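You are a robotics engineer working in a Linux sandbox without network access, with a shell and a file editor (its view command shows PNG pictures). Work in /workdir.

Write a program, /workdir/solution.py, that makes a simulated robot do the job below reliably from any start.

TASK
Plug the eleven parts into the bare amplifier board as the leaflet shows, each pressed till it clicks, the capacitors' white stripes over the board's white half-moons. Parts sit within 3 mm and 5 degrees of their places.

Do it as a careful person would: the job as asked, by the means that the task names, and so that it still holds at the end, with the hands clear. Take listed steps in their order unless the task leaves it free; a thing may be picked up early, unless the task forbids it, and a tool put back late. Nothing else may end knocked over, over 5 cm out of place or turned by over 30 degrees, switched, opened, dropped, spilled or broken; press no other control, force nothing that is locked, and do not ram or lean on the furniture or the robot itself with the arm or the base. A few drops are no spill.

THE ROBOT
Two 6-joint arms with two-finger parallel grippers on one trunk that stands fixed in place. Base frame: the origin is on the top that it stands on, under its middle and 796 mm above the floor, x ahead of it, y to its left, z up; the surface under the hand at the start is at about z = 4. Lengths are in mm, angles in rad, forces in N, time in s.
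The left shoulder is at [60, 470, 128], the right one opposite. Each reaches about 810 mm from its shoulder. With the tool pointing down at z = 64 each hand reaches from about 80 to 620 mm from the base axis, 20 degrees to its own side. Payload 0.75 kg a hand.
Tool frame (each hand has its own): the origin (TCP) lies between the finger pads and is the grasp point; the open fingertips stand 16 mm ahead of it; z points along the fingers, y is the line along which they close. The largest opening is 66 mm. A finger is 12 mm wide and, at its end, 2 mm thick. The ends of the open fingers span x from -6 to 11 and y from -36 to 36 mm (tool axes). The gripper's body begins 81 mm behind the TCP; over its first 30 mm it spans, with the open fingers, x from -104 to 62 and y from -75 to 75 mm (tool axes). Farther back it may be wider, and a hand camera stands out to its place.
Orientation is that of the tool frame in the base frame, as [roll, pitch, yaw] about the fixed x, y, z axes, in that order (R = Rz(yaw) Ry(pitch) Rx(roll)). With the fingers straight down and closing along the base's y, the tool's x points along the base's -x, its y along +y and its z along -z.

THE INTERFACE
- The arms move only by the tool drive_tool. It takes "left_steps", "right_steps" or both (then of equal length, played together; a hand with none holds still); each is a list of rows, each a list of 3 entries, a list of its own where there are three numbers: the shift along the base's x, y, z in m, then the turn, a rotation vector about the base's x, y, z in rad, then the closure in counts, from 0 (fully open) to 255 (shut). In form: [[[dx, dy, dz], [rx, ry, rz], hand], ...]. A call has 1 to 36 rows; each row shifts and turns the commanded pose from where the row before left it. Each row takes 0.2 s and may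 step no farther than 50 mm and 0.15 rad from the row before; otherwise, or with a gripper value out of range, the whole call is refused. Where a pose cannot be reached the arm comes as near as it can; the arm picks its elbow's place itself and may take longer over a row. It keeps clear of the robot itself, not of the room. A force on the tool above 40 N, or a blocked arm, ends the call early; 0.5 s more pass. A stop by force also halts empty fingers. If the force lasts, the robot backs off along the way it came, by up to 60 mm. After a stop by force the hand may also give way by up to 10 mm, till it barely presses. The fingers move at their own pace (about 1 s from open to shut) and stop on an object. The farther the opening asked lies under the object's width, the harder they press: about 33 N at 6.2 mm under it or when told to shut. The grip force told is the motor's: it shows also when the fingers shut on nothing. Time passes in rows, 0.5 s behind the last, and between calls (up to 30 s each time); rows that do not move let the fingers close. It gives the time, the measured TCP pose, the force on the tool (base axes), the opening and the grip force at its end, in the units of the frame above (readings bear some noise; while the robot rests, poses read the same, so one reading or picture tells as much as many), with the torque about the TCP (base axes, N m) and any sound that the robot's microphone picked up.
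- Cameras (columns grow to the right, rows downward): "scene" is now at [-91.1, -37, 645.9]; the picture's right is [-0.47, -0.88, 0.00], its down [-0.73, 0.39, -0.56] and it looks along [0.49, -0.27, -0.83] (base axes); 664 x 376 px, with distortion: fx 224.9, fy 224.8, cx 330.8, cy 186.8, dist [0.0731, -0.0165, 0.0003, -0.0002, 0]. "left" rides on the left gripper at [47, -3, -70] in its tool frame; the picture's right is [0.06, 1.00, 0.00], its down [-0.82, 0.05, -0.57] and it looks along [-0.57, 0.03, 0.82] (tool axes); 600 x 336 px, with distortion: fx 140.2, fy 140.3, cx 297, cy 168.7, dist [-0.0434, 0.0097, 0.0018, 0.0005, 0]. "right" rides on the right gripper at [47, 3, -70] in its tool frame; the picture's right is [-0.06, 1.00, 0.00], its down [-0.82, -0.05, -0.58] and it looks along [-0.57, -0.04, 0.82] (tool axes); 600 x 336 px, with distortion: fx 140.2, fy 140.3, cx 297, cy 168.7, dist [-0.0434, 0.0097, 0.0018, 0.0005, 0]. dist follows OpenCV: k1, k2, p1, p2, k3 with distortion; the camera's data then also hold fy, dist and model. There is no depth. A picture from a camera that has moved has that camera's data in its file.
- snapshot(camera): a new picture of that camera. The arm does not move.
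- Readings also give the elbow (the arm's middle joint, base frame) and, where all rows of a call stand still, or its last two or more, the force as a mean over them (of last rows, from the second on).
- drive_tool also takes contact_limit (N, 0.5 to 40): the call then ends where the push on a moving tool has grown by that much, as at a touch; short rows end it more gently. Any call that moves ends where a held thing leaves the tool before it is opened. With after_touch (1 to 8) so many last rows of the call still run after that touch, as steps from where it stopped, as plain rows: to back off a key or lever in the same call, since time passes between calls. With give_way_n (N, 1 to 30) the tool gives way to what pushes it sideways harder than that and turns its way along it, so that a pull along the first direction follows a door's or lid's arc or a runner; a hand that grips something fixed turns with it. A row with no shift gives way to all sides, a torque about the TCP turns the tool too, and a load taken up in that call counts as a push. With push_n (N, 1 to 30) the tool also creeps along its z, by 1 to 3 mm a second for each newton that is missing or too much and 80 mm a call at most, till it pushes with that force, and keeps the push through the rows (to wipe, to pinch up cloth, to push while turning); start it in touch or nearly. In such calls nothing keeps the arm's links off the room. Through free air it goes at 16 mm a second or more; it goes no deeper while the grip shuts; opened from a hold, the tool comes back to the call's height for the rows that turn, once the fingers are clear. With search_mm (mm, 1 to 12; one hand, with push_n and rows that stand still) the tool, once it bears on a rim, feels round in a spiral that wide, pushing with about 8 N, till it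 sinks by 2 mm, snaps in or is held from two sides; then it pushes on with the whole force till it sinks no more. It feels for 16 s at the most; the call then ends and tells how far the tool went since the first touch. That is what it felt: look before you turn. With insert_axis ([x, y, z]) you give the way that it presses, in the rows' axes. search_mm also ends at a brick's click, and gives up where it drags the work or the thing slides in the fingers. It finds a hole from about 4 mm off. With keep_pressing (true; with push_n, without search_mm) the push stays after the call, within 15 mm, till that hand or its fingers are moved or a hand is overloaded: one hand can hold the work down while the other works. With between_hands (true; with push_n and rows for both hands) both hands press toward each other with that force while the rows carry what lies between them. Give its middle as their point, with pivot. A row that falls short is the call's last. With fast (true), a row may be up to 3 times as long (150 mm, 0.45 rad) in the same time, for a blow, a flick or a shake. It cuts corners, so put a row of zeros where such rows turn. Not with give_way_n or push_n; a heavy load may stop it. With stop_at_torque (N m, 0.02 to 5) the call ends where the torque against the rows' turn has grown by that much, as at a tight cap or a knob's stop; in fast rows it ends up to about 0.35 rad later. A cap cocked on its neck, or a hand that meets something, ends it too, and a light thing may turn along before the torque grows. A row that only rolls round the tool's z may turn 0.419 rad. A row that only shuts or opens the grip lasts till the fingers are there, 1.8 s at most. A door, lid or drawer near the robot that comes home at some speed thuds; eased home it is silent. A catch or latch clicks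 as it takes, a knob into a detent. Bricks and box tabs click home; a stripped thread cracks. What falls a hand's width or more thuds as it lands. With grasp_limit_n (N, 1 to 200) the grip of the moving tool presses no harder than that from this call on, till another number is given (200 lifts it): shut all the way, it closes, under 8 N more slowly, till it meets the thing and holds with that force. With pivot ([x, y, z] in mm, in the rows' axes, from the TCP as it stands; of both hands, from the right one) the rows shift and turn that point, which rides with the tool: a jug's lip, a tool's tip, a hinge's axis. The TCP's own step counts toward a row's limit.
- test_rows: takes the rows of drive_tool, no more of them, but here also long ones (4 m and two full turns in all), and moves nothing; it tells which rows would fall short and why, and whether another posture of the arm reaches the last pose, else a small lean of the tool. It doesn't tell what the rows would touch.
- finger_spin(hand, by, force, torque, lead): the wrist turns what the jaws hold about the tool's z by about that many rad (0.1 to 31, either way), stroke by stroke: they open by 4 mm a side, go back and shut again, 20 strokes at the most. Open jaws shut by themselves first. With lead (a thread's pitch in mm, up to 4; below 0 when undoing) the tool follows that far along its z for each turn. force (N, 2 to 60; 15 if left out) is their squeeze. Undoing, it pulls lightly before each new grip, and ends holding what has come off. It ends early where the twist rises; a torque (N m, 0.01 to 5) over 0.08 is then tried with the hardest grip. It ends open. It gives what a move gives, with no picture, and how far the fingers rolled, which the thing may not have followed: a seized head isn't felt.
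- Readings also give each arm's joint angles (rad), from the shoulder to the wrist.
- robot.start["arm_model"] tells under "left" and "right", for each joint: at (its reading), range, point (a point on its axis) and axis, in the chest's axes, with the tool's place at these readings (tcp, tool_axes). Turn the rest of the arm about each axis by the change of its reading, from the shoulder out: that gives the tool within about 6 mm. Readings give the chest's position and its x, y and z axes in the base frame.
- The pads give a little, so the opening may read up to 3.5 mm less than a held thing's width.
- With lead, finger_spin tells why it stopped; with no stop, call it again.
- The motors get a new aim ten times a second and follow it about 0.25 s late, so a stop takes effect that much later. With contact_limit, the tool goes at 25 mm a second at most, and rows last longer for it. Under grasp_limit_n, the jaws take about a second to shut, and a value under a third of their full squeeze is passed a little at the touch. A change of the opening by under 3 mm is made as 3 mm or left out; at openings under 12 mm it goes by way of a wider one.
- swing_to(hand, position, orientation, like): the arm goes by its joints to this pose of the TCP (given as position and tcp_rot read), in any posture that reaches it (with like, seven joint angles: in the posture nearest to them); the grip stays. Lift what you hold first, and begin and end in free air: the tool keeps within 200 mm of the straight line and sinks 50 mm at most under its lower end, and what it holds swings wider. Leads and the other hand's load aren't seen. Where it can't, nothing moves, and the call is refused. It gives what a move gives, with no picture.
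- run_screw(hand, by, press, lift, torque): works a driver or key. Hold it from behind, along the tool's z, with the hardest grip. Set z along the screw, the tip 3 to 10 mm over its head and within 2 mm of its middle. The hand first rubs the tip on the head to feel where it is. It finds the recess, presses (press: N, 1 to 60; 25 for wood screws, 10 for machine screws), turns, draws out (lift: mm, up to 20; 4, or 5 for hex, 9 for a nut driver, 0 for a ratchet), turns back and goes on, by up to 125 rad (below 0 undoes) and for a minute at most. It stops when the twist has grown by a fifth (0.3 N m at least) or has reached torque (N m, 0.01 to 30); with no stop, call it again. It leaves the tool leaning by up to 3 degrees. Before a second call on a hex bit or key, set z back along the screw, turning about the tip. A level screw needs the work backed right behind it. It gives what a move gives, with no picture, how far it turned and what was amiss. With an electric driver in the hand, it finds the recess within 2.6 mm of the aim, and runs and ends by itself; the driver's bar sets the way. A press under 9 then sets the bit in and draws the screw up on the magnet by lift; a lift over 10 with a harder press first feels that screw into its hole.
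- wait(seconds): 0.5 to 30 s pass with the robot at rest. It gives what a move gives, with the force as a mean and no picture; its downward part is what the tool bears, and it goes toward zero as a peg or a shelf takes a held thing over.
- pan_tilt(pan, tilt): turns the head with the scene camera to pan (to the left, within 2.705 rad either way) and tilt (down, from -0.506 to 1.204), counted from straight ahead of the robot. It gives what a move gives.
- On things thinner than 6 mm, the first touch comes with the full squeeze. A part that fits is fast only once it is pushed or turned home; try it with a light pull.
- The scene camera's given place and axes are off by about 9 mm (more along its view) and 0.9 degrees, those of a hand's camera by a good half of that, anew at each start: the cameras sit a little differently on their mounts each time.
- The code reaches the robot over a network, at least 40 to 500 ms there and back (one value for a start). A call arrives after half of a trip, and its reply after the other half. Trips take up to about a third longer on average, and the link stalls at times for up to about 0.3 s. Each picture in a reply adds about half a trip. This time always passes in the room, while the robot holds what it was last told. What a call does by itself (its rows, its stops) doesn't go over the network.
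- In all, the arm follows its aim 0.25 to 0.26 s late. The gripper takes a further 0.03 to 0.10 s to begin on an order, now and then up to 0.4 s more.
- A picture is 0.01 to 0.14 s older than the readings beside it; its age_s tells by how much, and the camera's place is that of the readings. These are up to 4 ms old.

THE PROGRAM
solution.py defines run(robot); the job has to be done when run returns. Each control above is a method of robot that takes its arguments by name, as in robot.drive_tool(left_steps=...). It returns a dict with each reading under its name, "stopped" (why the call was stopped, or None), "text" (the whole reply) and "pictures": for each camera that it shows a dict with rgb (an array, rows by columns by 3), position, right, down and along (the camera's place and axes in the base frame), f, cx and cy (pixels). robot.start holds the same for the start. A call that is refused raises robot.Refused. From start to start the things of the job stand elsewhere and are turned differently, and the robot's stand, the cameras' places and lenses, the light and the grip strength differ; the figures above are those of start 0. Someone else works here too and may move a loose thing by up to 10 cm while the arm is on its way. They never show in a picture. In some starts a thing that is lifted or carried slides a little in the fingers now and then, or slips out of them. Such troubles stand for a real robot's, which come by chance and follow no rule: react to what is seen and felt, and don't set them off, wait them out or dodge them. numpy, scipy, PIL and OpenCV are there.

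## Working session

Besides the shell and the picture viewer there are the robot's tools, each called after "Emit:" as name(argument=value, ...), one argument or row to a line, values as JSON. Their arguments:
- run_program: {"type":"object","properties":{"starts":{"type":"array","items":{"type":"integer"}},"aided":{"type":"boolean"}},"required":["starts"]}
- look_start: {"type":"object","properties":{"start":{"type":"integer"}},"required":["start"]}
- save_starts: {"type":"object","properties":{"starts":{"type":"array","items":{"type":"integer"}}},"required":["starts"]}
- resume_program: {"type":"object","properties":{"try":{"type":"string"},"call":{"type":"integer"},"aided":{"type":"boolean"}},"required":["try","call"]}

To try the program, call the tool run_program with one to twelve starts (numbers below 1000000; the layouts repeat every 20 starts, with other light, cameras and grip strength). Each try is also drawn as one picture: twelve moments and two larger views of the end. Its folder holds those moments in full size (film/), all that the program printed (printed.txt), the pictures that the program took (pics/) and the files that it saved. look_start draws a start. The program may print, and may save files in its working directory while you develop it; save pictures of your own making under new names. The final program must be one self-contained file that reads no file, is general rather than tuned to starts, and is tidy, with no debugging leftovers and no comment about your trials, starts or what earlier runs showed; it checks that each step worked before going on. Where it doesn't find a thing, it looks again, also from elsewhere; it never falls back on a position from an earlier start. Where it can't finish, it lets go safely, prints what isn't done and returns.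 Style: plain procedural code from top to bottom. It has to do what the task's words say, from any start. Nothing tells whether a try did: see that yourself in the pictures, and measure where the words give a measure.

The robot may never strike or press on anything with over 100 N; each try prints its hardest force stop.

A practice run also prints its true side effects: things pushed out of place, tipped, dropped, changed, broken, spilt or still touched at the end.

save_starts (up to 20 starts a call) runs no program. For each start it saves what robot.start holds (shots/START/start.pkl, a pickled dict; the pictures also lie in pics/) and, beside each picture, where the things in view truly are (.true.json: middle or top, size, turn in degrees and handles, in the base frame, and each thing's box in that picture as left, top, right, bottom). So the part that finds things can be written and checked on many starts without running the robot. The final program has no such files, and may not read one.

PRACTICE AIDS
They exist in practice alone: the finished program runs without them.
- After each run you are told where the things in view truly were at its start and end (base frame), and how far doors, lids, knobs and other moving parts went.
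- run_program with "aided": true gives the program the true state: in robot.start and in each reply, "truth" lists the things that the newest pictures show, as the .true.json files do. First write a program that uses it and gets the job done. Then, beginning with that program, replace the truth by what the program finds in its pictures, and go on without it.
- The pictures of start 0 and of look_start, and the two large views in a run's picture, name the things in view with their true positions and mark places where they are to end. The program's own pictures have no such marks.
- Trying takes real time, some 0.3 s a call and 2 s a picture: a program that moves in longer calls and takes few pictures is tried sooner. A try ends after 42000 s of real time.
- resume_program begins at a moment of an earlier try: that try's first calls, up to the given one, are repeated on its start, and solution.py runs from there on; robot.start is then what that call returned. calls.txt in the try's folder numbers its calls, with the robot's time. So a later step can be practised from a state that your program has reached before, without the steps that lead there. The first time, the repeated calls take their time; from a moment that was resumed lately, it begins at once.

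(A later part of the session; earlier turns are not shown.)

```bash
cd /workdir && cat src/65_handle.py src/70_main.py; cat devlog.py
```

```text
# ---------------------------------------------------------------- taking parts

def holding(hand):
    return ARM[hand]['held'] is not None


def roomy_opening(part, tool, width):
    """The widest opening, up to well over a part's width, that leaves the fingers clear at a pose."""
    heights = widened(height_map(part), 3)
    return width + next((room for room in (16, 11) if headroom(heights, tool, finger_points(width + room)) > 1), GRIP_ROOM)


def clamped(form, in_hand):
    """Where the fingers have a part once they have shut on it."""
    if abs(in_hand[1, 2]) > 0.7:
        ends = apply(in_hand, form['hull'])[:, 1]
        return shift(y=-(ends.min() + ends.max()) / 2) @ in_hand
    across = in_hand[1, :3] * (1, 1, 0)
    if not form['round']:
        across *= abs(across) == abs(across).max()
    square = pose(turn=np.cross(in_hand[:3, :3] @ across / np.linalg.norm(across), (0, 1, 0)))
    in_hand = shift(*CONTACT) @ square @ shift(*-CONTACT) @ in_hand
    in_hand[1, 3] = 0
    return in_hand


def measure_grip(hand, view, leaning=False):
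    """Corrects the held part's pose in the fingers from a picture.

    One picture tells its height and lean poorly. So the height stays as it was where the part last bore on something,
    and the lean changes only where that is asked for and fits plainly better.
    """
    part = ARM[hand]['held']
    form, frame = part['shape'], turn('y', np.degrees(np.arctan2(part['plumb'][0], part['plumb'][2])))
    prior = inverse(frame) @ clamped(form, part['in hand'])
    close = dict(view, camera=inverse(frame) @ ARM[hand]['eye'])
    pieces = [patch(close, apply(prior, form['middle']), np.linalg.norm(form['size']) / 2 + 14, shade=0.35)]
    rolling = np.r_[0, 0, 0, abs(prior[:3, 2]) * 0.1 * (form['kind'] in STRIPED and not part['straight'])]
    pivot = apply(inverse(frame), CONTACT)

    def best_fit(xs, leans, spreads):
        starts = [pose(pivot + (x, 0, 0), (0, lean, 0)) @ shift(*-pivot) @ prior for x, lean in itertools.product(xs, leans)]
        placed, verdict = best_match(pieces, form, prior, rolling + spreads, starts, 0.2)
        return placed, verdict[1] / max(verdict[2], 1)

    placed, misfit = best_fit((-4, -2, 2, 4), [0], (2, 0.2, 0.02, 0.002, 0.001, 0.002))
    if leaning:
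        leant, less = best_fit((-3, 0, 3), (-0.2, 0, 0.2), (3, 0.2, 0.02, 0.002, 0.15, 0.002))
        if less < 0.8 * misfit and difference(form, placed, leant)[1] > 0.07:
            placed = leant
    part['in hand'] = frame @ placed


def settle(hand, goal, height, depth=0.0):
    """Lowers the tool to a pose, again with a corrected aim while it misses; tells whether it got near.

    With a depth it aims so far under the pose, to set something down.
    """
    correction, part = np.zeros(3), ARM[hand]['held']
    for gain in (0.7, 0.5, 0.4, 0.3):
        if not lower(hand, shift(*correction) @ goal, height, depth) or ARM[hand]['held'] is not part:
            return False
        miss = apply(tool_pose(hand), CONTACT) - apply(goal, CONTACT)
        if np.hypot(*miss[:2]) < 1.5 and (depth or abs(miss[2]) < 1.5):
            break
        correction -= gain * np.clip(miss, -3, 3) * (1, 1, not depth)
    return np.linalg.norm(miss) < 3 + depth


def approach(part, hand, goal):
    """Brings the open fingers round a part, by way of two looks at it; tells whether they got there."""
    form, fingers = part['shape'], finger_points(ARM[hand]['opening'])
    clear = max(apply(part['pose'], form['hull'])[:, 2].max() - apply(goal, fingers)[:, 2].min(),
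                -headroom(widened(height_map(), 3), goal, fingers))
    if not travel(hand, over(hand, goal, clear + 20)):
        return False
    for height in (clear + 6, None):
        before = part['pose'] @ shift(*form['middle'])
        if not refit(part, [look(hand)]):
            return False
        yaw = twist(part['pose'] @ inverse(before))[5]
        goal = pose(middle_of(part), (0, 0, yaw)) @ shift(*-before[:3, 3]) @ goal
        if height is not None:
            follow(hand, line(hand, shift(z=height) @ goal), 12)
    return settle(hand, goal, clear + 1)


def pick(part, hand, grasp, width):
    """Takes a part by a grasp and lifts it; tells whether the hand holds it."""
    form = part['shape']
    call_up(hand)
    set_opening(hand, roomy_opening(part, part['pose'] @ grasp, width))
    if approach(part, hand, part['pose'] @ grasp):
        placed, stands = part['pose'], [stand for stand in WORLD['stands'] if lies_on(stand, middle_of(part))]
        part['straight'] = part['straight'] and upright(placed) and len(stands) > 0
        if part['straight'] and form['round']:
            placed = placed @ turn('z', (heading(inverse(placed) @ stands[0]['pose']) + 90) % 180 - 90)
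        set_opening(hand, 0)
        if abs(ARM[hand]['opening'] + PAD_GIVE - width) < (3.5 if abs(grasp[2, 1]) > 0.7 else 1.7):
            part.update({'in hand': clamped(form, inverse(tool_pose(hand)) @ placed), 'plumb': tool_pose(hand)[2, :3],
                         'pose': None, 'site': None, 'failed': [], 'inspected': False})
            ARM[hand]['held'] = part
            rise(hand)
            return holding(hand)
        set_opening(hand, max(width, ARM[hand]['opening']) + GRIP_ROOM)
    part['failed'].append((hand, grasp))
    part['sure'] = False
    rise(hand)
    return False


# ---------------------------------------------------------------- placing parts

POKES = 7
POKE_FORCE = 10
# The pins of these parts stick from the mouth of their holes on; the others drop in loosely.
TIGHT = ('relay', 'film capacitor', 'blue capacitor', 'tall capacitor')
PRESS_FORCES = (16, 21, 26, 30, 34, 42)


def let_go(hand):
    """Opens the fingers without a load on them, and lifts the hand clear."""
    part = ARM[hand]['held']
    bear(hand, CONTACT, 0)
    part['pose'], ARM[hand]['held'] = tool_pose(hand) @ part['in hand'], None
    width = ARM[hand]['opening'] + PAD_GIVE
    set_opening(hand, min(roomy_opening(part, tool_pose(hand), width), width + 11))
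    rise(hand)


def set_aside(hand):
    """Lays the held part on a free spot of the table, whichever way it is held."""
    part = ARM[hand]['held']
    for spot in sorted(table_spots(widened(height_map(), 12)), key=lambda spot: -spot[1] * SIDE[hand]):
        goal = shift(*spot) @ DOWN
        goal[2, 3] += spot[2] - apply(goal, hand_points(hand))[:, 2].min()
        if holding(hand) and travel(hand, over(hand, goal, 20)):
            lower(hand, goal, 3, 4)
            break
    if holding(hand):
        let_go(hand)
    part.update(sure=False, straight=False)


def tool_at(hand, place, offset=np.eye(4)):
    return place_pose(place) @ offset @ inverse(ARM[hand]['held']['in hand'])


def clearance(hand, place):
    """The height of the held part's pins over the top of a place."""
    return apply(tool_pose(hand) @ ARM[hand]['held']['in hand'], (0, 0, -PIN_LENGTH))[2] - place_pose(place)[2, 3]


def sight(hand, place, reach):
    """Measures the grip and the place in a new picture; tells whether the place was found."""
    view = look(hand)
    measure_grip(hand, view)
    if place['kind'] == 'board':
        return track_board(view, reach)
    return place['kind'] == 'table' or track_stand(place['stand'], view, place_pose(place)[:3, 3])


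def hover(hand, place):
    return travel(hand, over(hand, tool_at(hand, place), 30)) and holding(hand)


def push(hand, place, force):
    """Pushes the held part down; gives how far it sank."""
    part, before = ARM[hand]['held'], clearance(hand, place)
    bear(hand, part['in hand'][:3, 3], force)
    return before - clearance(hand, place) if holding(hand) else 0.0


def poke(hand, place, offset, height=2.5):
    """Sets the held part's pins down at an offset (x, y and yaw) from a place. Gives the offset at which they came down."""
    part = ARM[hand]['held']
    lower(hand, tool_at(hand, place, pose((*offset[:2], PIN_LENGTH), (0, 0, offset[2]))), height, 1)
    landed = inverse(place_pose(place)) @ tool_pose(hand) @ part['in hand']
    if holding(hand):
        push(hand, place, POKE_FORCE)
    return np.r_[apply(landed, (0, 0, -PIN_LENGTH))[:2], np.radians(heading(landed))]


def chances(form, place, misses, softness):
    """How likely the pins are to go in where they miss their place by so much in x, y and yaw."""
    across = abs(misses[..., 0]) + abs(misses[..., 2]) * form['tips'][1, 1]
    distance = np.hypot(across, misses[..., 1]) if place['kind'] == 'board' else across - 0.4
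    return 0.45 - 0.45 * np.tanh((distance - 0.9) / softness)


def touch_off(hand, place):
    """Sets the pins down beside their place, which tells how far they stand out of the hand. Gives the miss, or None.

    A height that is far from the one expected is tried again on the other side.
    """
    part, heights = ARM[hand]['held'], widened(height_map(), 1.5)
    points = np.r_[finger_points(ARM[hand]['opening']), apply(part['in hand'], part['shape']['body'])]
    reach, touches = 4.2 if place['kind'] == 'board' else 5.5, []
    for aside in sorted((reach, -reach), key=lambda x: -headroom(heights, tool_at(hand, place, shift(x)), points)):
        miss = poke(hand, place, (aside, 0, 0), 4) - (aside, 0, 0)
        for _ in range(3):
            if not holding(hand) or clearance(hand, place) > -1.3 or push(hand, place, POKE_FORCE) < 0.7:
                break
        if not holding(hand):
            return None
        touches.append((clearance(hand, place), miss, tool_pose(hand)))
        if abs(touches[-1][0]) < 2.2:
            break
    excess, miss, tool = min(touches, key=lambda touch: abs(touch[0]))
    if not -5.5 < excess < 14:
        return None
    part.update({'in hand': inverse(tool) @ shift(z=-excess) @ tool @ part['in hand'], 'plumb': tool[2, :3]})
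    return miss


def anchored(hand, force):
    """Twists the held part to and fro under a push; tells whether it resists as pins in their holes do."""
    part, torques = ARM[hand]['held'], []
    lever = part['shape']['tips'][1, 1]
    for share in (1, -2, 1):
        bear(hand, part['in hand'][:3, 3], force, share * 20 / lever)
        torques.append(ARM[hand]['torque'])
    return holding(hand) and torques[1] - torques[0] > 0.05 + 0.02 * lever


def work_in(hand, place, rim):
    """Works pins that seem to have caught their holes further in, too gently to slide in the grip; tells whether they are in."""
    snaps, tight = WORLD['snaps'], ARM[hand]['held']['shape']['kind'] in TIGHT

    def sunk():
        return rim - clearance(hand, place) if holding(hand) else 0.0

    def push_on(force):
        while holding(hand) and WORLD['snaps'] == snaps and sunk() < 2.8 and push(hand, place, force) > 0.4:
            pass

    push_on(14)
    if tight and holding(hand) and sunk() < 2.8:
        caught = anchored(hand, 15)
        push_on(17)
        return sunk() > (0.8 if caught else 2.2)
    return sunk() > 2.8


def feel_in(hand, place):
    """Pokes the held part's pins at their holes or slot till they sink in; tells whether they did.

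    Each poke goes where the holes most likely are, given the spots at which the pins have met the rim.
    """
    part, snaps, on_board = ARM[hand]['held'], WORLD['snaps'], place['kind'] == 'board'
    miss = touch_off(hand, place)
    if miss is None or WORLD['snaps'] > snaps:
        return WORLD['snaps'] > snaps
    sight(hand, place, 3)
    rims, correction = [0.0], -0.5 * miss
    spreads = 0.5 if on_board else 1.2, 0.5, 0.04 if part['shape']['round'] and not part['straight'] else 0.01
    spots = np.random.default_rng(0).standard_t(3, (1500, 3)) * spreads
    weights = np.ones(len(spots))
    for _ in range(POKES):
        target = spots[np.argmax(chances(part['shape'], place, spots[:300, None] - spots, 0.7) @ weights)]
        landed = poke(hand, place, target + correction)
        if not holding(hand):
            return False
        sunk = np.median(rims) - clearance(hand, place)
        if sunk > (2.8 if on_board else 1.6) or (on_board and sunk > 0.55 and work_in(hand, place, np.median(rims))):
            return True
        if not holding(hand):
            return False
        rims += [clearance(hand, place)] if sunk < 0.55 else []
        weights *= 1 - chances(part['shape'], place, landed - spots, 0.3) * (1 if sunk < 0.55 else 0.5)
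        correction += (target - landed) * max(1 / (len(rims) + 1), 0.2)
    return False


def press(hand, point, forces, lowest):
    """Pushes a point of the tool down till there is a click, harder each time that it stalls, but not under a level."""
    snaps, anchor = WORLD['snaps'], apply(tool_pose(hand), point)
    for force in forces:
        for _ in range(4):
            before = apply(tool_pose(hand), point)[2]
            if WORLD['snaps'] > snaps or before < lowest or not bear(hand, point, force, anchor=anchor):
                return
            if before - apply(tool_pose(hand), point)[2] < 0.6:
                break


def put(hand, place):
    """Brings the held part to a place and lets go of it there; tells whether that was done."""
    part, snaps, pops = ARM[hand]['held'], WORLD['snaps'], WORLD['pops']
    on_board, standing = place['kind'] == 'board', place['kind'] in ('board', 'slot')
    if not hover(hand, place):
        return False
    if not sight(hand, place, 12) and not (on_board and locate_board(hand) and holding(hand) and hover(hand, place)):
        WORLD['stale'] = True
        return False
    down = feel_in(hand, place) if standing else settle(hand, tool_at(hand, place), 3, 4)
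    if down and standing and WORLD['snaps'] == snaps:
        press(hand, part['in hand'][:3, 3], PRESS_FORCES[:4] if on_board else [7], place_pose(place)[2, 3] - 1.5)
    if down and on_board and holding(hand) and WORLD['snaps'] == snaps and part['shape']['kind'] in STRIPED:
        down = anchored(hand, POKE_FORCE) or WORLD['snaps'] > snaps
    if not (down and holding(hand)):
        rise(hand)
        if holding(hand):
            measure_grip(hand, look(hand), standing)
        return False
    let_go(hand)
    part.update(site=place.get('site'), fast=WORLD['snaps'] - snaps > WORLD['pops'] - pops, sure=standing)
    if on_board:
        part['pose'] = place_pose(place)
    elif standing:
        part['sure'] = refit(part, [look(hand)])
    return True


def press_on_top(part):
    """Presses a part that stands in its holes with a fingertip on each side of its pins; tells whether it clicked.

    Where the fingertips meet nothing, the part counts as lost.
    """
    hand, top, snaps = 'right', shift(z=part['shape']['size'][2]), WORLD['snaps']
    stance = part['shape']['size'][0] - 8
    tools = np.array([attitude(yaw, pitch) @ shift(*-TIP) for yaw, pitch in itertools.product(range(-180, 180, 30), (0, -12, 12))])
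    goals = part['pose'] @ top @ tools
    costs = awkwardness(hand, goals) + crowding(goals, np.full(len(goals), stance), clearance_maps(part))
    tool = tools[np.argmin(costs + 10 * goals[:, 2, 2] + 0.6 * tools[:, 1, 1] ** 2)]
    call_up(hand)
    set_opening(hand, stance)
    if not travel(hand, over(hand, part['pose'] @ top @ tool, 25)):
        return False
    track_board(look(hand), 12)
    seated = part['pose'] @ top
    settle(hand, shift(z=7) @ seated @ tool, 3)
    for level in (3.5, 1, -1.5, -4):
        follow(hand, line(hand, shift(z=level) @ seated @ tool), 4.5)
        height = apply(tool_pose(hand), TIP)[2] - seated[2, 3]
        if height > level + 1.3:
            break
    if -2.5 < height < 8:
        press(hand, TIP, PRESS_FORCES, seated[2, 3] - 2.5)
    else:
        part.update(pose=None, site=None, fast=False)
        WORLD['stale'] = True
    rise(hand)
    return WORLD['snaps'] > snaps


# ---------------------------------------------------------------- the job

# The parts that are easiest to make out come first, so that they are not taken for others.
KINDS = ('terminal', 'terminal', 'relay', 'relay', 'transformer', 'film capacitor', 'choke', 'blue capacitor',
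         'tall capacitor', 'tall capacitor', 'cooler')
TRIES = 12


def start_up(robot):
    """Parks both arms out of the scene camera's way."""
    WORLD.clear()
    WORLD.update(robot=robot, stands=[], snaps=0, pops=0, rounds=0, stale=False)
    WORLD['parts'] = [{'shape': SHAPES[kind], 'pose': None, 'site': None, 'fast': False, 'straight': True, 'inspected': False,
                       'failed': []} for kind in KINDS]
    for hand in HANDS:
        ARM[hand] = {'errors': np.zeros(len(ARM_ERRORS)), 'eye': CAMERA_MOUNTS[hand], 'tint': np.ones(3, np.float32),
                     'closure': 0, 'held': None, 'sides': np.zeros(6), 'drift': DRIFT_LIMIT}
    read(robot.start)
    for hand in HANDS:
        ARM[hand]['aim'] = ARM[hand]['joints'].copy()
        swing(hand, backward(hand, parking_pose(hand)))


def explore():
    """Calibrates the arms and finds everything on the bench; tells whether that worked."""
    rough = WORLD['board'] = WORLD['bench'] = find_board()
    if rough is None:
        return False
    sightings, views = [], []
    for hand in ('right', 'left'):
        WORLD['leaflet'] = WORLD['bench'] @ shift(LEAFLET_FOOT - 10, 0, MAT_TOP)
        WORLD['heights'] = bench_map([])
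        call_up(hand)
        taken = calibrate_hand(hand, sightings, rough)
        if taken is None:
            return False
        taken += survey(hand)
        ARM[hand]['tint'] = tint(taken)
        views += taken
    take_stock([place_view(view) for view in views])
    return True


def choose(site):
    """The part to take for a site and the plan for it, or None. A part that lies on the board comes first."""
    loose = [part for part in WORLD['parts'] if part['shape']['kind'] == SITES[site][0] and not part['fast']]
    for part in loose:
        if part['pose'] is not None and not (part['sure'] and (upright(part['pose']) or part['inspected'])):
            inspect(part)
    choices = [(part, plan(part, site)) for part in loose if part['pose'] is not None]
    return min((choice for choice in choices if np.isfinite(choice[1]['cost'])), default=None,
               key=lambda choice: choice[1]['cost'] - 10 * lies_on(fixtures()[0], middle_of(choice[0])))


def deliver(hand, places):
    """Puts the held part down at the best place that will take it."""
    part = ARM[hand]['held']
    measure_grip(hand, look(hand))
    for _ in range(4):
        place = destination(hand, part, places)
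        if place is None or put(hand, place) or not holding(hand):
            break
        for other in places:
            other['remaining'] += 0.6 * (np.linalg.norm(place_pose(other)[:3, 3] - place_pose(place)[:3, 3]) < 10)
    if holding(hand):
        set_aside(hand)


def fill(site):
    """Plugs a part into a site; tells whether it clicked in."""
    searches = 0
    for _ in range(TRIES):
        if WORLD['stale']:
            look_round()
        choice = choose(site)
        if choice is None:
            searches += 1
            if searches > 3:
                break
            WORLD['stale'] = True
            continue
        part, way = choice
        if pick(part, way['hand'], way['grasp'], way['width']):
            deliver(way['hand'], way['places'])
            if part['site'] == site and not part['fast']:
                part['fast'] = press_on_top(part) or (part['site'] == site and press_on_top(part))
            if part['fast']:
                return True
    return False


def press_again():
    """Presses the plugged parts, the latest first, for as long as one that was heard to come out has not clicked again."""
    plugged = sorted((part for part in WORLD['parts'] if part['fast']), key=lambda part: -part['site'])
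    for part in plugged:
        if WORLD['snaps'] - WORLD['pops'] < sum(other['fast'] for other in plugged):
            press_on_top(part)


def open_sites():
    return [site for site in range(len(SITES)) if not any(part['fast'] and part['site'] == site for part in WORLD['parts'])]


def free_hands():
    """Lays down what the hands hold and takes them up into free air."""
    for hand in HANDS:
        rise(hand)
        if holding(hand):
            set_aside(hand)
    WORLD['stale'] = True


def run(robot):
    start_up(robot)
    if not explore():
        print('Not done: the board was not made out, so no part is plugged in.')
        return
    for _ in range(2):
        for site in open_sites():
            try:
                fill(site)
                press_again()
            except (robot.Refused, ValueError, cv2.error) as trouble:
                print('Broke off at a', SITES[site][0], '-', trouble)
                free_hands()
    for hand in HANDS:
        park(hand)
    if open_sites():
        print('Not done. Not plugged in:', ', '.join(SITES[site][0] for site in open_sites()))


import pickle, time, traceback, sys as _sys
CAP = 1700
DEV = {'clock': 0, 'n': 0, 'depth': 0}
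class Logged:
    def __init__(s,robot):
        s.r=robot; s.start=robot.start; s.Refused=robot.Refused; s.f=open('log.pkl','wb')
    def __getattr__(s,n):
        def call(**k):
            o=getattr(s.r,n)(**k); DEV['n']+=1; DEV['clock']=o.get('clock',DEV['clock']); DEV['last']=o
            pickle.dump((n,k,dict(o)),s.f); s.f.flush()
            h='left' if 'left_steps' in k else 'right'
            if DEV['clock']>CAP: raise KeyboardInterrupt
            if o.get('stopped') or o.get('heard'): note('   !!',h,o.get('heard'),str(o.get('stopped'))[:110],o.get('the %s tool went since the first touch'%h,''))
            elif 'search_mm' in k: note('   !! search ended',o.get('the %s tool went since the first touch'%h,''))
            return o
        return call
def note(*a):
    with open('trace.txt','a') as f: print('%3d %6.1f'%(DEV['n'],DEV['clock']),' '*DEV['depth'],*a,file=f)
def brief(x):
    if isinstance(x,np.ndarray) and x.shape==(4,4): return 'T%s/%d/%d'%(x[:3,3].round(1),np.degrees(np.arccos(np.clip(x[2,2],-1,1))),heading(x))
    if isinstance(x,np.ndarray): return str(x.round(2)) if x.size<8 else 'arr'
    if isinstance(x,dict):
        if 'site' in x and 'shape' in x: return x['shape']['kind'][:5]+'@'+(brief(x['pose']) if x['pose'] is not None else 'None')+('' if x.get('sure') else '?')
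        if 'remaining' in x: return x['kind']+brief(place_pose(x))
        if 'grasp' in x: return 'plan(%.2f %s w%.0f)'%(x['cost'],x['hand'],x['width'])
        if 'text' in x: return ''
        return 'view' if 'rgb' in x else 'dict'
    if isinstance(x,(list,tuple)): return '['+' '.join(brief(y) for y in x[:3])+']' if len(x)<4 else '[%d]'%len(x)
    if isinstance(x,(float,np.floating)): return '%.2f'%x
    return str(x)
def snap_state(tag):
    def slim(d): return {k:v for k,v in d.items() if k not in ('robot','rays','heights')}
    pickle.dump((tag,DEV['n'],{h:slim(ARM[h]) for h in HANDS},slim(WORLD),WORLD['heights'].astype(np.float16) if tag in('fill',) else None),DEV['states']); DEV['states'].flush()
def wrap(name,pre=False,extra=None,state=False):
    f=globals()[name]
    def g(*a,**k):
        if state: snap_state(name)
        if pre: note('>',name,*map(brief,a))
        before=extra(None,*a) if extra else None
        DEV['depth']+=1
        try: r=f(*a,**k)
        except Exception:
            if name=='fill': note(traceback.format_exc())
            raise
        finally: DEV['depth']-=1
        note('<' if pre else '-',name,*(map(brief,a) if not pre else ()),'=',brief(r),extra([before],*a) if extra else '')
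        return r
    globals()[name]=g
def delta(a,b): t=twist(b@inverse(a)); return '%s %s'%((b[:3,3]-a[:3,3]).round(1),np.degrees(t[3:]).round(1))
WORDS={'terminal':'terminal','relay':'relay','film capacitor':'film','choke':'choke','blue capacitor':'short blue','tall capacitor':'tall','cooler':'cooling','transformer':'transformer'}
def truth(part,T):
    try:
        tr=DEV['last'].get('truth')
        if not tr: return ''
        things=tr if isinstance(tr,list) else tr['things']
        for t in things:
            if 'bare amp' in t['name']: DEV['off']=np.array(t['centre'])+(0,0,9)-WORLD['board'][:3,3]
        mid=apply(T,(0,0,(part['shape']['size'][2]-6)/2))+DEV.get('off',0)
        c=[t for t in things if WORDS[part['shape']['kind']] in t['name']]
        if not c: return 'TR none'
        t=min(c,key=lambda t:np.linalg.norm(np.array(t['centre'])-mid))
        return 'TR d%s yaw %.0f (%.0f) tilt %s/%.0f'%((np.array(t['centre'])-mid).round(1),(t['yaw']+90-heading(T)+90)%180-90,t['yaw'],t['tilt'],np.degrees(np.arccos(np.clip(T[2,2],-1,1))))
    except Exception as e: return 'TRERR '+repr(e)+str(tr)[:200]
def x_grip(b,h,*a):
    p=ARM[h]['held']
    return p['in hand'].copy() if b is None else delta(b[0],p['in hand'])+' op %.1f '%ARM[h]['opening']+DEV.get('verdict','')+' '+truth(p,tool_pose(h)@p['in hand'])
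def x_refit(b,p,*a): return p['pose'].copy() if b is None else (delta(b[0],p['pose']) +truth(p,p['pose']) if p['pose'] is not None else '')+DEV.get('verdict','')
def x_board(b,*a): return WORLD['board'].copy() if b is None else delta(b[0],WORLD['board'])
def x_stand(b,s,*a): return s['pose'].copy() if b is None else delta(b[0],s['pose'])
def x_tool(b,h,point,*a):
    if b is None: return apply(tool_pose(h),point)
    return 'moved %s F %s yaw %.1f Mz %.2f'%((apply(tool_pose(h),point)-b[0]).round(1),DEV['last'][h+'_force'],heading(tool_pose(h)),ARM[h]['torque'])
def x_poke(b,h,place,off,*a):
    if b is None: return ARM[h]['held']
    T=tool_pose(h); Pl=place_pose(place); tx=(inverse(Pl)@T)[:2,0]
    return 'z %.1f F %s toolx %s'%((T@b[0]['in hand'])[2,3]-Pl[2,3],DEV['last'][h+'_force'],tx.round(1))
_lower=lower
def lower(h,goal,height,depth):
    r=_lower(h,goal,height,depth)
    if depth!=1 or ARM[h]['held'] is None: note('  lower miss',(apply(tool_pose(h),CONTACT)-apply(goal,CONTACT)).round(1),DEV['last'][h+'_force'])
    return r
def x_open(b,h,*a): return '' if b is None else 'op %.1f'%ARM[h]['opening']
def x_part(b,p,*a): return '' if b is None else brief(p)+' merit %.2f'%p.get('merit',0)
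def x_stock(b,*a): return '' if b is None else ''.join('\n           '+brief(p)+' %.2f'%p.get('merit',0) for p in WORLD['parts'] if not p['fast'])
_match=match
def match(*a,**k):
    r=_match(*a,**k); v=r[1]; DEV['verdict0']=DEV.get('verdict',''); DEV['verdict']=' g%.2f m%.2f n%d'%(v[0]/max(v[2],1),v[1]/max(v[2],1),v[2]); return r
_travel=travel
def travel(hand,goal,*a):
    r=_travel(hand,goal,*a)
    if not r: note('   travel failed',hand,brief(goal))
    return r
wrap('fill',True,state=True); wrap('pick',True,state=True); wrap('put',True,state=True); wrap('press_on_top',True); wrap('look_round',True,state=True); wrap('inspect',False,x_part,True); wrap('set_aside',True)
wrap('measure_grip',extra=x_grip,state=True); wrap('refit',extra=x_refit,state=True); wrap('track_board',extra=x_board,state=True); wrap('track_stand',extra=x_stand,state=True)
wrap('bear',extra=x_tool); wrap('work_in'); wrap('anchored'); wrap('poke',extra=x_poke); wrap('plan'); wrap('take_stock',extra=x_stock,state=True); wrap('set_opening',extra=x_open);  wrap('locate_board')
job=run
def run(robot):
    np.set_printoptions(precision=2,suppress=True,linewidth=200)
    DEV['states']=open('states.pkl','wb'); t=time.process_time()
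    try: job(Logged(robot))
    except KeyboardInterrupt: print('cap')
    except Exception: note(traceback.format_exc()); print(traceback.format_exc()[-300:])
    note('cpu',time.process_time()-t); print('fast',sum(p['fast'] for p in WORLD['parts']),int(DEV['clock']))
```

```bash
cd /workdir && sed -n 275,346p src/30_see.py; echo -----------; sed -n 300,403p src/50_find.py
```

```text
        fine = cv2.resize((hits[..., :2] + np.float32([60, 90])) / np.float32(PRINT_CELL), None, fx=3, fy=3)
        model = cv2.resize(cv2.remap(BOARD_PRINT, fine[..., 1], fine[..., 0], cv2.INTER_LINEAR), (width, height), interpolation=cv2.INTER_AREA)
        whiteness, near, face = np.moveaxis(cv2.GaussianBlur(model, (0, 0), 0.8), -1, 0)
        pulls = [pull_of(whiteness, red, usable & plain & (near > 0.5) & (beyond < -2), blur, hits, flow, 0.05),
                 pull_of(face, 3 * (green - red), usable & (abs(beyond) < 4), blur, hits, flow, 0.3)]
        pulls = [pull for pull in pulls if pull[2] > (0.2 if blur else 0.6)]
        if not pulls:
            return None
        strays = np.array([twist(camera @ nudge(step) @ inverse(camera)) / step.max() / spreads for step in steps])
        normal = strays @ strays.T + sum(information for information, _, _ in pulls)
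        asked = sum(information @ move for information, move, _ in pulls) - strays @ (twist(camera @ inverse(start)) / spreads)
        camera = camera @ nudge(np.linalg.solve(normal, asked))
    return (camera, np.linalg.inv(normal)) if max(pull[2] for pull in pulls) > 0.75 else None


def board_in_view(view, reach, calibrated=True):
    """The camera's pose in the board's frame and its covariance, or None; the board is within reach of where expected."""
    usable = view['free'] & ~parts_mask(view)
    camera = inverse(WORLD['board']) @ view['camera']
    spreads = np.array([4, 4, 0.8, 0.004, 0.004, 0.04] if calibrated else [30, 30, 30, 0.3, 0.3, 0.3])
    found = align_board(view, camera, usable, (3, 2, 1.5, 1, 0.5, 0, 0), spreads) if reach < 20 else None
    if found is None and reach > 4:
        scales = [1.0] if calibrated else (0.9, 0.95, 1, 1.05, 1.1)
        spotted, scale, _ = spot_board(dict(view, free=usable), WORLD['board'], reach, (-8, -4, 0, 4, 8), scales, 2.0)
        camera = inverse(spotted) @ view['camera']
        camera[:3, 3] /= scale
        found = align_board(view, camera, usable, (4, 3, 2, 2, 1.5, 1, 0.5, 0, 0), spreads)
    return found


# ---------------------------------------------------------------- calibrating the arms on the board

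# Yaw, pitch and roll of the hands, from straight down, for the pictures of the board.
CALIBRATION_ATTITUDES = {'right': ((0, -10, 0), (-10, -5, 28), (-40, 8, 0), (-85, -5, -10), (10, -30, -15), (50, 0, 0),
                                   (95, -30, 0), (150, 0, -25)),
                         'left': ((-50, -35, 0), (-10, -10, -30), (25, -5, -35), (-85, -35, 0), (-130, -15, 30),
                                  (-170, 0, 35))}
BOARD_ERRORS = np.array([15, 15, 1.5, 0.04])


def attitude(yaw, pitch=0.0, roll=0.0):
    return turn('z', yaw) @ turn('y', pitch) @ turn('x', roll) @ DOWN


def solve_arms(sightings, rough):
    """Fits the board's pose and both arms' errors to the pictures of the board."""
    def board(unknowns):
        x, y, z, yaw = unknowns[:4] * BOARD_ERRORS
        return rough @ pose((x, y, z), (0, 0, yaw))

    def errors(unknowns, hand):
        return unknowns[4:].reshape(2, -1)[HANDS.index(hand)] * ARM_ERRORS

    def residuals(unknowns):
        misfits = [unknowns]
        for view, camera, whiten in sightings:
            hand = view['hand']
            expected = tool_pose(hand, view['joints'], errors(unknowns, hand)) @ ARM[hand]['eye']
            misfits.append(whiten @ twist(inverse(board(unknowns) @ camera) @ expected))
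        return np.concatenate(misfits)

    values = fit(residuals, np.zeros(4 + 2 * len(ARM_ERRORS)), 4)
    WORLD['board'] = WORLD['bench'] = board(values)
    for hand in HANDS:
        ARM[hand]['errors'] = errors(values, hand)
    return residuals(values)


def standpoint(hand, point, attitude_, nearest, drop, room=25.0):
    """The nearest pose with this attitude from which a hand sees a point, or None."""
    heights, points = widened(height_map(), 10), hand_points(hand)
    for distance in np.arange(nearest, nearest + 260, 15):
-----------
        details = np.where(known, details, 0)
        agreement = (details.sum(0) ** 2 - (details**2).sum(0)).sum() / ((known.sum(0) - 1) * (details**2).sum(0) + 1e-9).sum()
        if agreement > best[0]:
            best = agreement, foot
    return best[1]


def map_points():
    return plane(shift(*MAP_ORIGIN), np.arange(MAP_SHAPE[0]) * CELL, np.arange(MAP_SHAPE[1]) * CELL)


def bench_map(views):
    """The heights of the bench and of what lies about on it. Without pictures, all of it counts as crowded."""
    points = map_points()
    heights = points[..., 2] = floor_under(points)
    x, y, _ = np.moveaxis(apply(inverse(WORLD['bench']), points), -1, 0)
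    clutter = np.full(MAP_SHAPE, 55.0)
    if views:
        views = [dict(view, free=view['free'] & ~parts_mask(view)) for view in views]
        seen = mosaic(views, points + (0, 0, 3))
        odd = (np.ptp(seen, axis=2) > 0.17) | (seen.max(2) < 0.4)
        odd &= ~grown(heights > WORLD['bench'][2, 3] + MAT_TOP + 1, 6)
        for part in resting_parts():
            odd &= np.hypot(*np.moveaxis(points - middle_of(part), -1, 0)[:2]) > np.linalg.norm(part['shape']['size']) / 2
        thin, wide = (grown(~grown(~odd, pixels), pixels + spare) for pixels, spare in ((1, 1), (7, 6)))
        _, labels, boxes, _ = cv2.connectedComponentsWithStats(thin.astype(np.uint8))
        thin &= (boxes[:, 2:4].max(1) * CELL > 27)[labels]
        clutter = np.where(wide | (x > 90) | (abs(y) > 345), 55, np.where(thin, np.where(abs(y) > 290, 45, 16), 0))
    slope = apply(inverse(WORLD['leaflet']), points)[..., 0] / np.tan(np.radians(LEAFLET_LEAN))
    leaflet, trunk = np.minimum(slope + 4, 300) * (abs(y - 70) < 240), 170 * (points[..., 0] < TRUNK_FRONT)
    return np.max([heights, clutter, leaflet, trunk], 0).astype(np.float32)


def height_map(but=None):
    """The heights of the bench, the stands, the board and the parts at rest."""
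    heights = WORLD['heights'].copy()
    for thing in fixtures() + resting_parts(but):
        raise_map(heights, apply(thing['pose'], thing['shape']['hull']))
    return heights


# ---------------------------------------------------------------- looking round

# Where each hand looks, in the bench's frame, and its yaw and pitch.
SURVEY = {'right': ((-100, -60, 30, -10), (-110, -220, -30, 0), (-20, -150, 0, -25), (10, -240, -80, 0), (0, -170, 70, -20)),
          'left': ((-120, 120, -60, -15), (-130, 230, 10, 10), (-80, 170, 60, -10), (-20, 250, 0, -20),
                   (-10, 130, -20, -25), (30, 130, -80, -20), (40, 210, -90, 0), (-70, 200, -130, 0))}


def call_up(hand):
    """Makes room for a hand by parking the other one."""
    other = HANDS[1 - HANDS.index(hand)]
    if tool_pose(other)[1, 3] * SIDE[other] < 330 or tool_pose(other)[2, 3] < 200:
        park(other)


def survey(hand, twisted=0.0):
    """Takes pictures all over a hand's half of the bench, with the hand turned by so many degrees more."""
    call_up(hand)
    views = []
    for x, y, yaw, pitch in SURVEY[hand]:
        goal = standpoint(hand, apply(WORLD['bench'], (x, y, STAND_TOP)), attitude(yaw + twisted, pitch), 150, 22)
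        if goal is not None and travel(hand, goal):
            views.append(look(hand))
    return views


def nearer_hand(point):
    return 'left' if point[1] > max(WORLD['bench'][1, 3] + 100, -70) else 'right'


def look_from(hand, point, direction):
    """Takes a close picture of a point from about this direction, or gives None."""
    options = list(itertools.product(range(-180, 180, 30), (-35, -15, 5, 30), (12, 30), (110, 125, 145, 175, 220)))
    goals = np.array([aimed(hand, point, distance, attitude(yaw, pitch), drop) for yaw, pitch, drop, distance in options])
    joints = joints_for(hand, goals)
    distances = np.array(options)[:, 3]
    sights = ((goals @ ARM[hand]['eye'])[:, :3, 3] - point) / distances[:, None]
    costs = np.linalg.norm(sights - direction / np.linalg.norm(direction), axis=1) + distances / 150 \
        + 0.05 * abs(joints - ARM[hand]['joints']).max(1)
    good = reachable(joints, 0.08) & (headroom(widened(height_map(), 10), goals, hand_points(hand)) > 16)
    call_up(hand)
    for index in [index for index in np.argsort(costs) if good[index]][:4]:
        if travel(hand, goals[index]):
            return look(hand)
    return None


def examine(part):
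    """Looks at a part from close by till it is plain how it rests. Gives the pictures."""
    form, views, point = part['shape'], [], middle_of(part)
    hand = nearer_hand(point)
    telling = part['pose'][:3, 0 if abs(part['pose'][2, 2]) > 0.7 else 2] * (1, 1, 0)
    aside = np.cross(telling, (0, 0, 1))
    for direction in (telling, -telling, aside, -aside):
        view = look_from(hand, point, direction + (0, 0, 1.3))
        views += [view] if view else []
        if len(views) < 2:
            continue
        others = fixtures() + resting_parts(part)
        rough = [placed for placed, _ in guesses(views, form, point, others, 12)]
        if rough:
            adopt(part, recognise(views, form, rough, others))
            if part['sure'] and part['merit'] > 1:
```

```bash
cd /workdir; cat ed.py st.py ps.sh tq.sh; ls; ls tries 2>/dev/null | tail
```

```text
def sub(path,old,new,cnt=1):
    path='src/'+path; s=open(path).read(); assert old in s,(path,old[:60]); open(path,'w').write(s.replace(old,new,cnt))
def cut(path,start,end,new):
    path='src/'+path; s=open(path).read(); a=s.index(start); b=len(s) if end is None else s.index(end,a); open(path,'w').write(s[:a]+new+s[b:])
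B,M,E,H,F,P,G,J='10_base.py','20_move.py','30_see.py','40_shapes.py','50_find.py','60_plan.py','65_handle.py','70_main.py'
import pickle, numpy as np, cv2, plain as S
from dv import save, sheet
np.set_printoptions(precision=2,suppress=True,linewidth=200)
def states(run):
    out=[]
    with open(f'runs/{run}/states.pkl','rb') as f:
        while True:
            try: out.append(pickle.load(f))
            except EOFError: return out
def pics(run):
    """call number -> (hand, picture, joints, opening)"""
    from dv import toolT
    out={}; i=0; last=None
    with open(f'runs/{run}/log.pkl','rb') as f:
        while True:
            try: n,k,o=pickle.load(f)
            except EOFError: return out
            i+=1
            if 'left_position' in o: last=o
            if n=='snapshot' and k['camera']!='scene':
                h=k['camera']; p=o['pictures'][h]; out[i]=dict({a:p[a] for a in ('rgb','f','fy','cx','cy','dist')},hand=h,joints=S.backward(h,toolT(last,h)),opening=last[h+'_opening'],n=i)
def enter(st,heights=None):
    tag,n,A,W,H=pickle.loads(pickle.dumps(st))
    for h in S.HANDS:
        rays=S.ARM[h].get('rays'); S.ARM[h]=A[h]
        if rays is not None: S.ARM[h]['rays']=rays
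    S.WORLD.clear(); S.WORLD.update(W)
    for p in W['parts']: p['shape']=S.SHAPES[p['shape']['kind']]
    if H is not None or heights is not None: S.WORLD['heights']=(H if H is not None else heights).astype(np.float32)
def view(P,n): return S.place_view(dict(P[n]))
def newrun():
    for h in S.HANDS: S.ARM[h].pop('rays',None)
def model(piece,form,placed):
    near,lab=S.cast(piece,form,placed); im=cv2.resize(np.clip(piece['colours']*220,0,255).astype(np.uint8),None,fx=4,fy=4,interpolation=cv2.INTER_CUBIC)
    lab=cv2.resize(lab.astype(np.uint8),im.shape[:2],interpolation=cv2.INTER_NEAREST); names=np.array([0]+[k+1 for k,s in enumerate(form['solids']) for _ in s['faces']])
    g=lab if len(form['solids'][0]['faces'])<8 else names[lab]
    e=(g!=np.roll(g,1,0))|(g!=np.roll(g,1,1)); o=im.copy(); o[e]=(255,0,255); return im,o
#!/bin/bash
# ps.sh RUN : one line per pick
grep -E "> pick|< pick = False|> put|poke|bear .* (16|21|26|30|34|42) =|snap|pop|press_on_top|> look_round|> set_aside|stopped|Error|travel failed" runs/$1/trace.txt | awk '
/> pick/{split($5,a,"@"); k=a[1]; h="?"; if($0~/ left /)h="l"; if($0~/ right /)h="r"; match($0,/\]\/[0-9]+\//); printf "\n%s %ds %s%s/%s", $1,$2,k,substr($0,RSTART+1,RLENGTH-2),h; next}
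/< pick = False/{printf " MISS"; next}
/> put/{printf " >%s:", substr($6,1,2); next}
/> press_on_top/{printf " TOP:"; next}
/> look_round/{printf " LOOK"; next}
/> set_aside/{printf " ASIDE"; next}
/travel failed/{printf " tf"; next}
/stopped/{printf " STOP"; next}
/Error/{printf " ERR"; next}
/poke/{match($0,/ z [-0-9.]+/); z=substr($0,RSTART+3,RLENGTH-3); printf " %s", z; next}
/bear/{match($0,/\] [0-9]+ =/); F=substr($0,RSTART+2,RLENGTH-4); printf " B%s", F; next}
/snap/{printf " SNAP"} /pop/{printf " POP"}'; echo
#!/bin/bash
# tq.sh RUN A B [pattern] : very compact trace
awk -v a=$2 -v b=$3 '($1+0>=a && $1+0<=b && $1 ~ /^[0-9]+$/)' runs/$1/trace.txt | grep -E "${4:-.}" | grep -vE "locate_board|< fill|bear .*\] 0 =" | sed -E 's/ +/ /g; s/\[ /[/g; s/ \]/]/g; s/^([0-9]+) [0-9.]+ (- )?/\1 /; s/ ?view( [A-Za-z]+)? = None//; s/ toolx.*//; s/(poke|work_in) [a-z]+ [a-z]+T[^]]*\]\/[-0-9]+\/[-0-9]+/\1/; s/poke.* = /poke /; s/bear [a-z]+ \[[^]]*\]/B/; s/ = True moved//; s/dict view \[[^]]*\]//; s/-0\.([] ])/0\1/g; s/([0-9])\.([] ])/\1\2/g; s/ F \[[^,]*, [^,]*, ([-0-9]+)[^]]*\]/ F\1/; s/measure_grip [a-z]+/grip/; s/ n[0-9]+//; s/refit [a-z]+ ?@T[^]]*\][^ ]* \[view\]( 0.[0-9]+)? =/refit/; s/track_board view/tb/; s/lower miss (\[[^]]*\]).*/miss \1/; s/set_opening [a-z]+ /open /; s/= True //' | cut -c1-135
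b1.py
b2.py
b3.py
b4.py
b5.py
b6.py
b7.py
boards.pkl
brd.py
build.sh
c_009_start12.pkl
c_009_start22.pkl
c_011_start41.pkl
c_011_start42.pkl
c_011_start44.pkl
c_011_start46.pkl
c_011_start47.pkl
c_011_start52.pkl
crop.py
devlog.py
ds.py
dv.py
e1.py
e2.py
e3.py
e4.py
ed.py
exp1.py
exp2.py
exp3.py
exp4.py
exp5.py
exp_head.py
g1.py
g2.py
g3.py
g4.py
g5.py
g6.py
g7.pkl
g7.py
grips.pkl
holds.pkl
j1.py
j2.py
j3.py
j4.py
k1.png
k1.py
k2.py
k3.png
k3.py
k4.png
k4.py
kin.py
m1.py
m2.py
m3.py
mk_cases.py
mover.py
o1.txt
o2.txt
obs.pkl
p1.py
p2.py
p3.py
p4.py
p5.py
pics
pk.sh
plain.py
plain_old.py
ps.sh
q1.py
q2.py
q3.py
q4.py
q5.py
q6.py
q7.py
r1.py
r2.py
refits.pkl
runs
shots
solution.py
src
src_011
src_012
src_013
src_014
src_old
st.py
start0
t1.py
t10.py
t11.py
t12.py
t13.py
t14.py
t15.py
t16.py
t17.py
t18.py
t19.py
t2.py
t20.py
t21.py
t22.py
t23.py
t24.py
t25.py
t26.py
t3.py
t4.py
t5.py
t6.py
t7.py
t8.py
t9.py
tq.sh
ts.pkl
tv.sh
tw.sh
v
w22.pkl
w24.pkl
w28.pkl
w31.pkl
w40.pkl
w43.pkl
```

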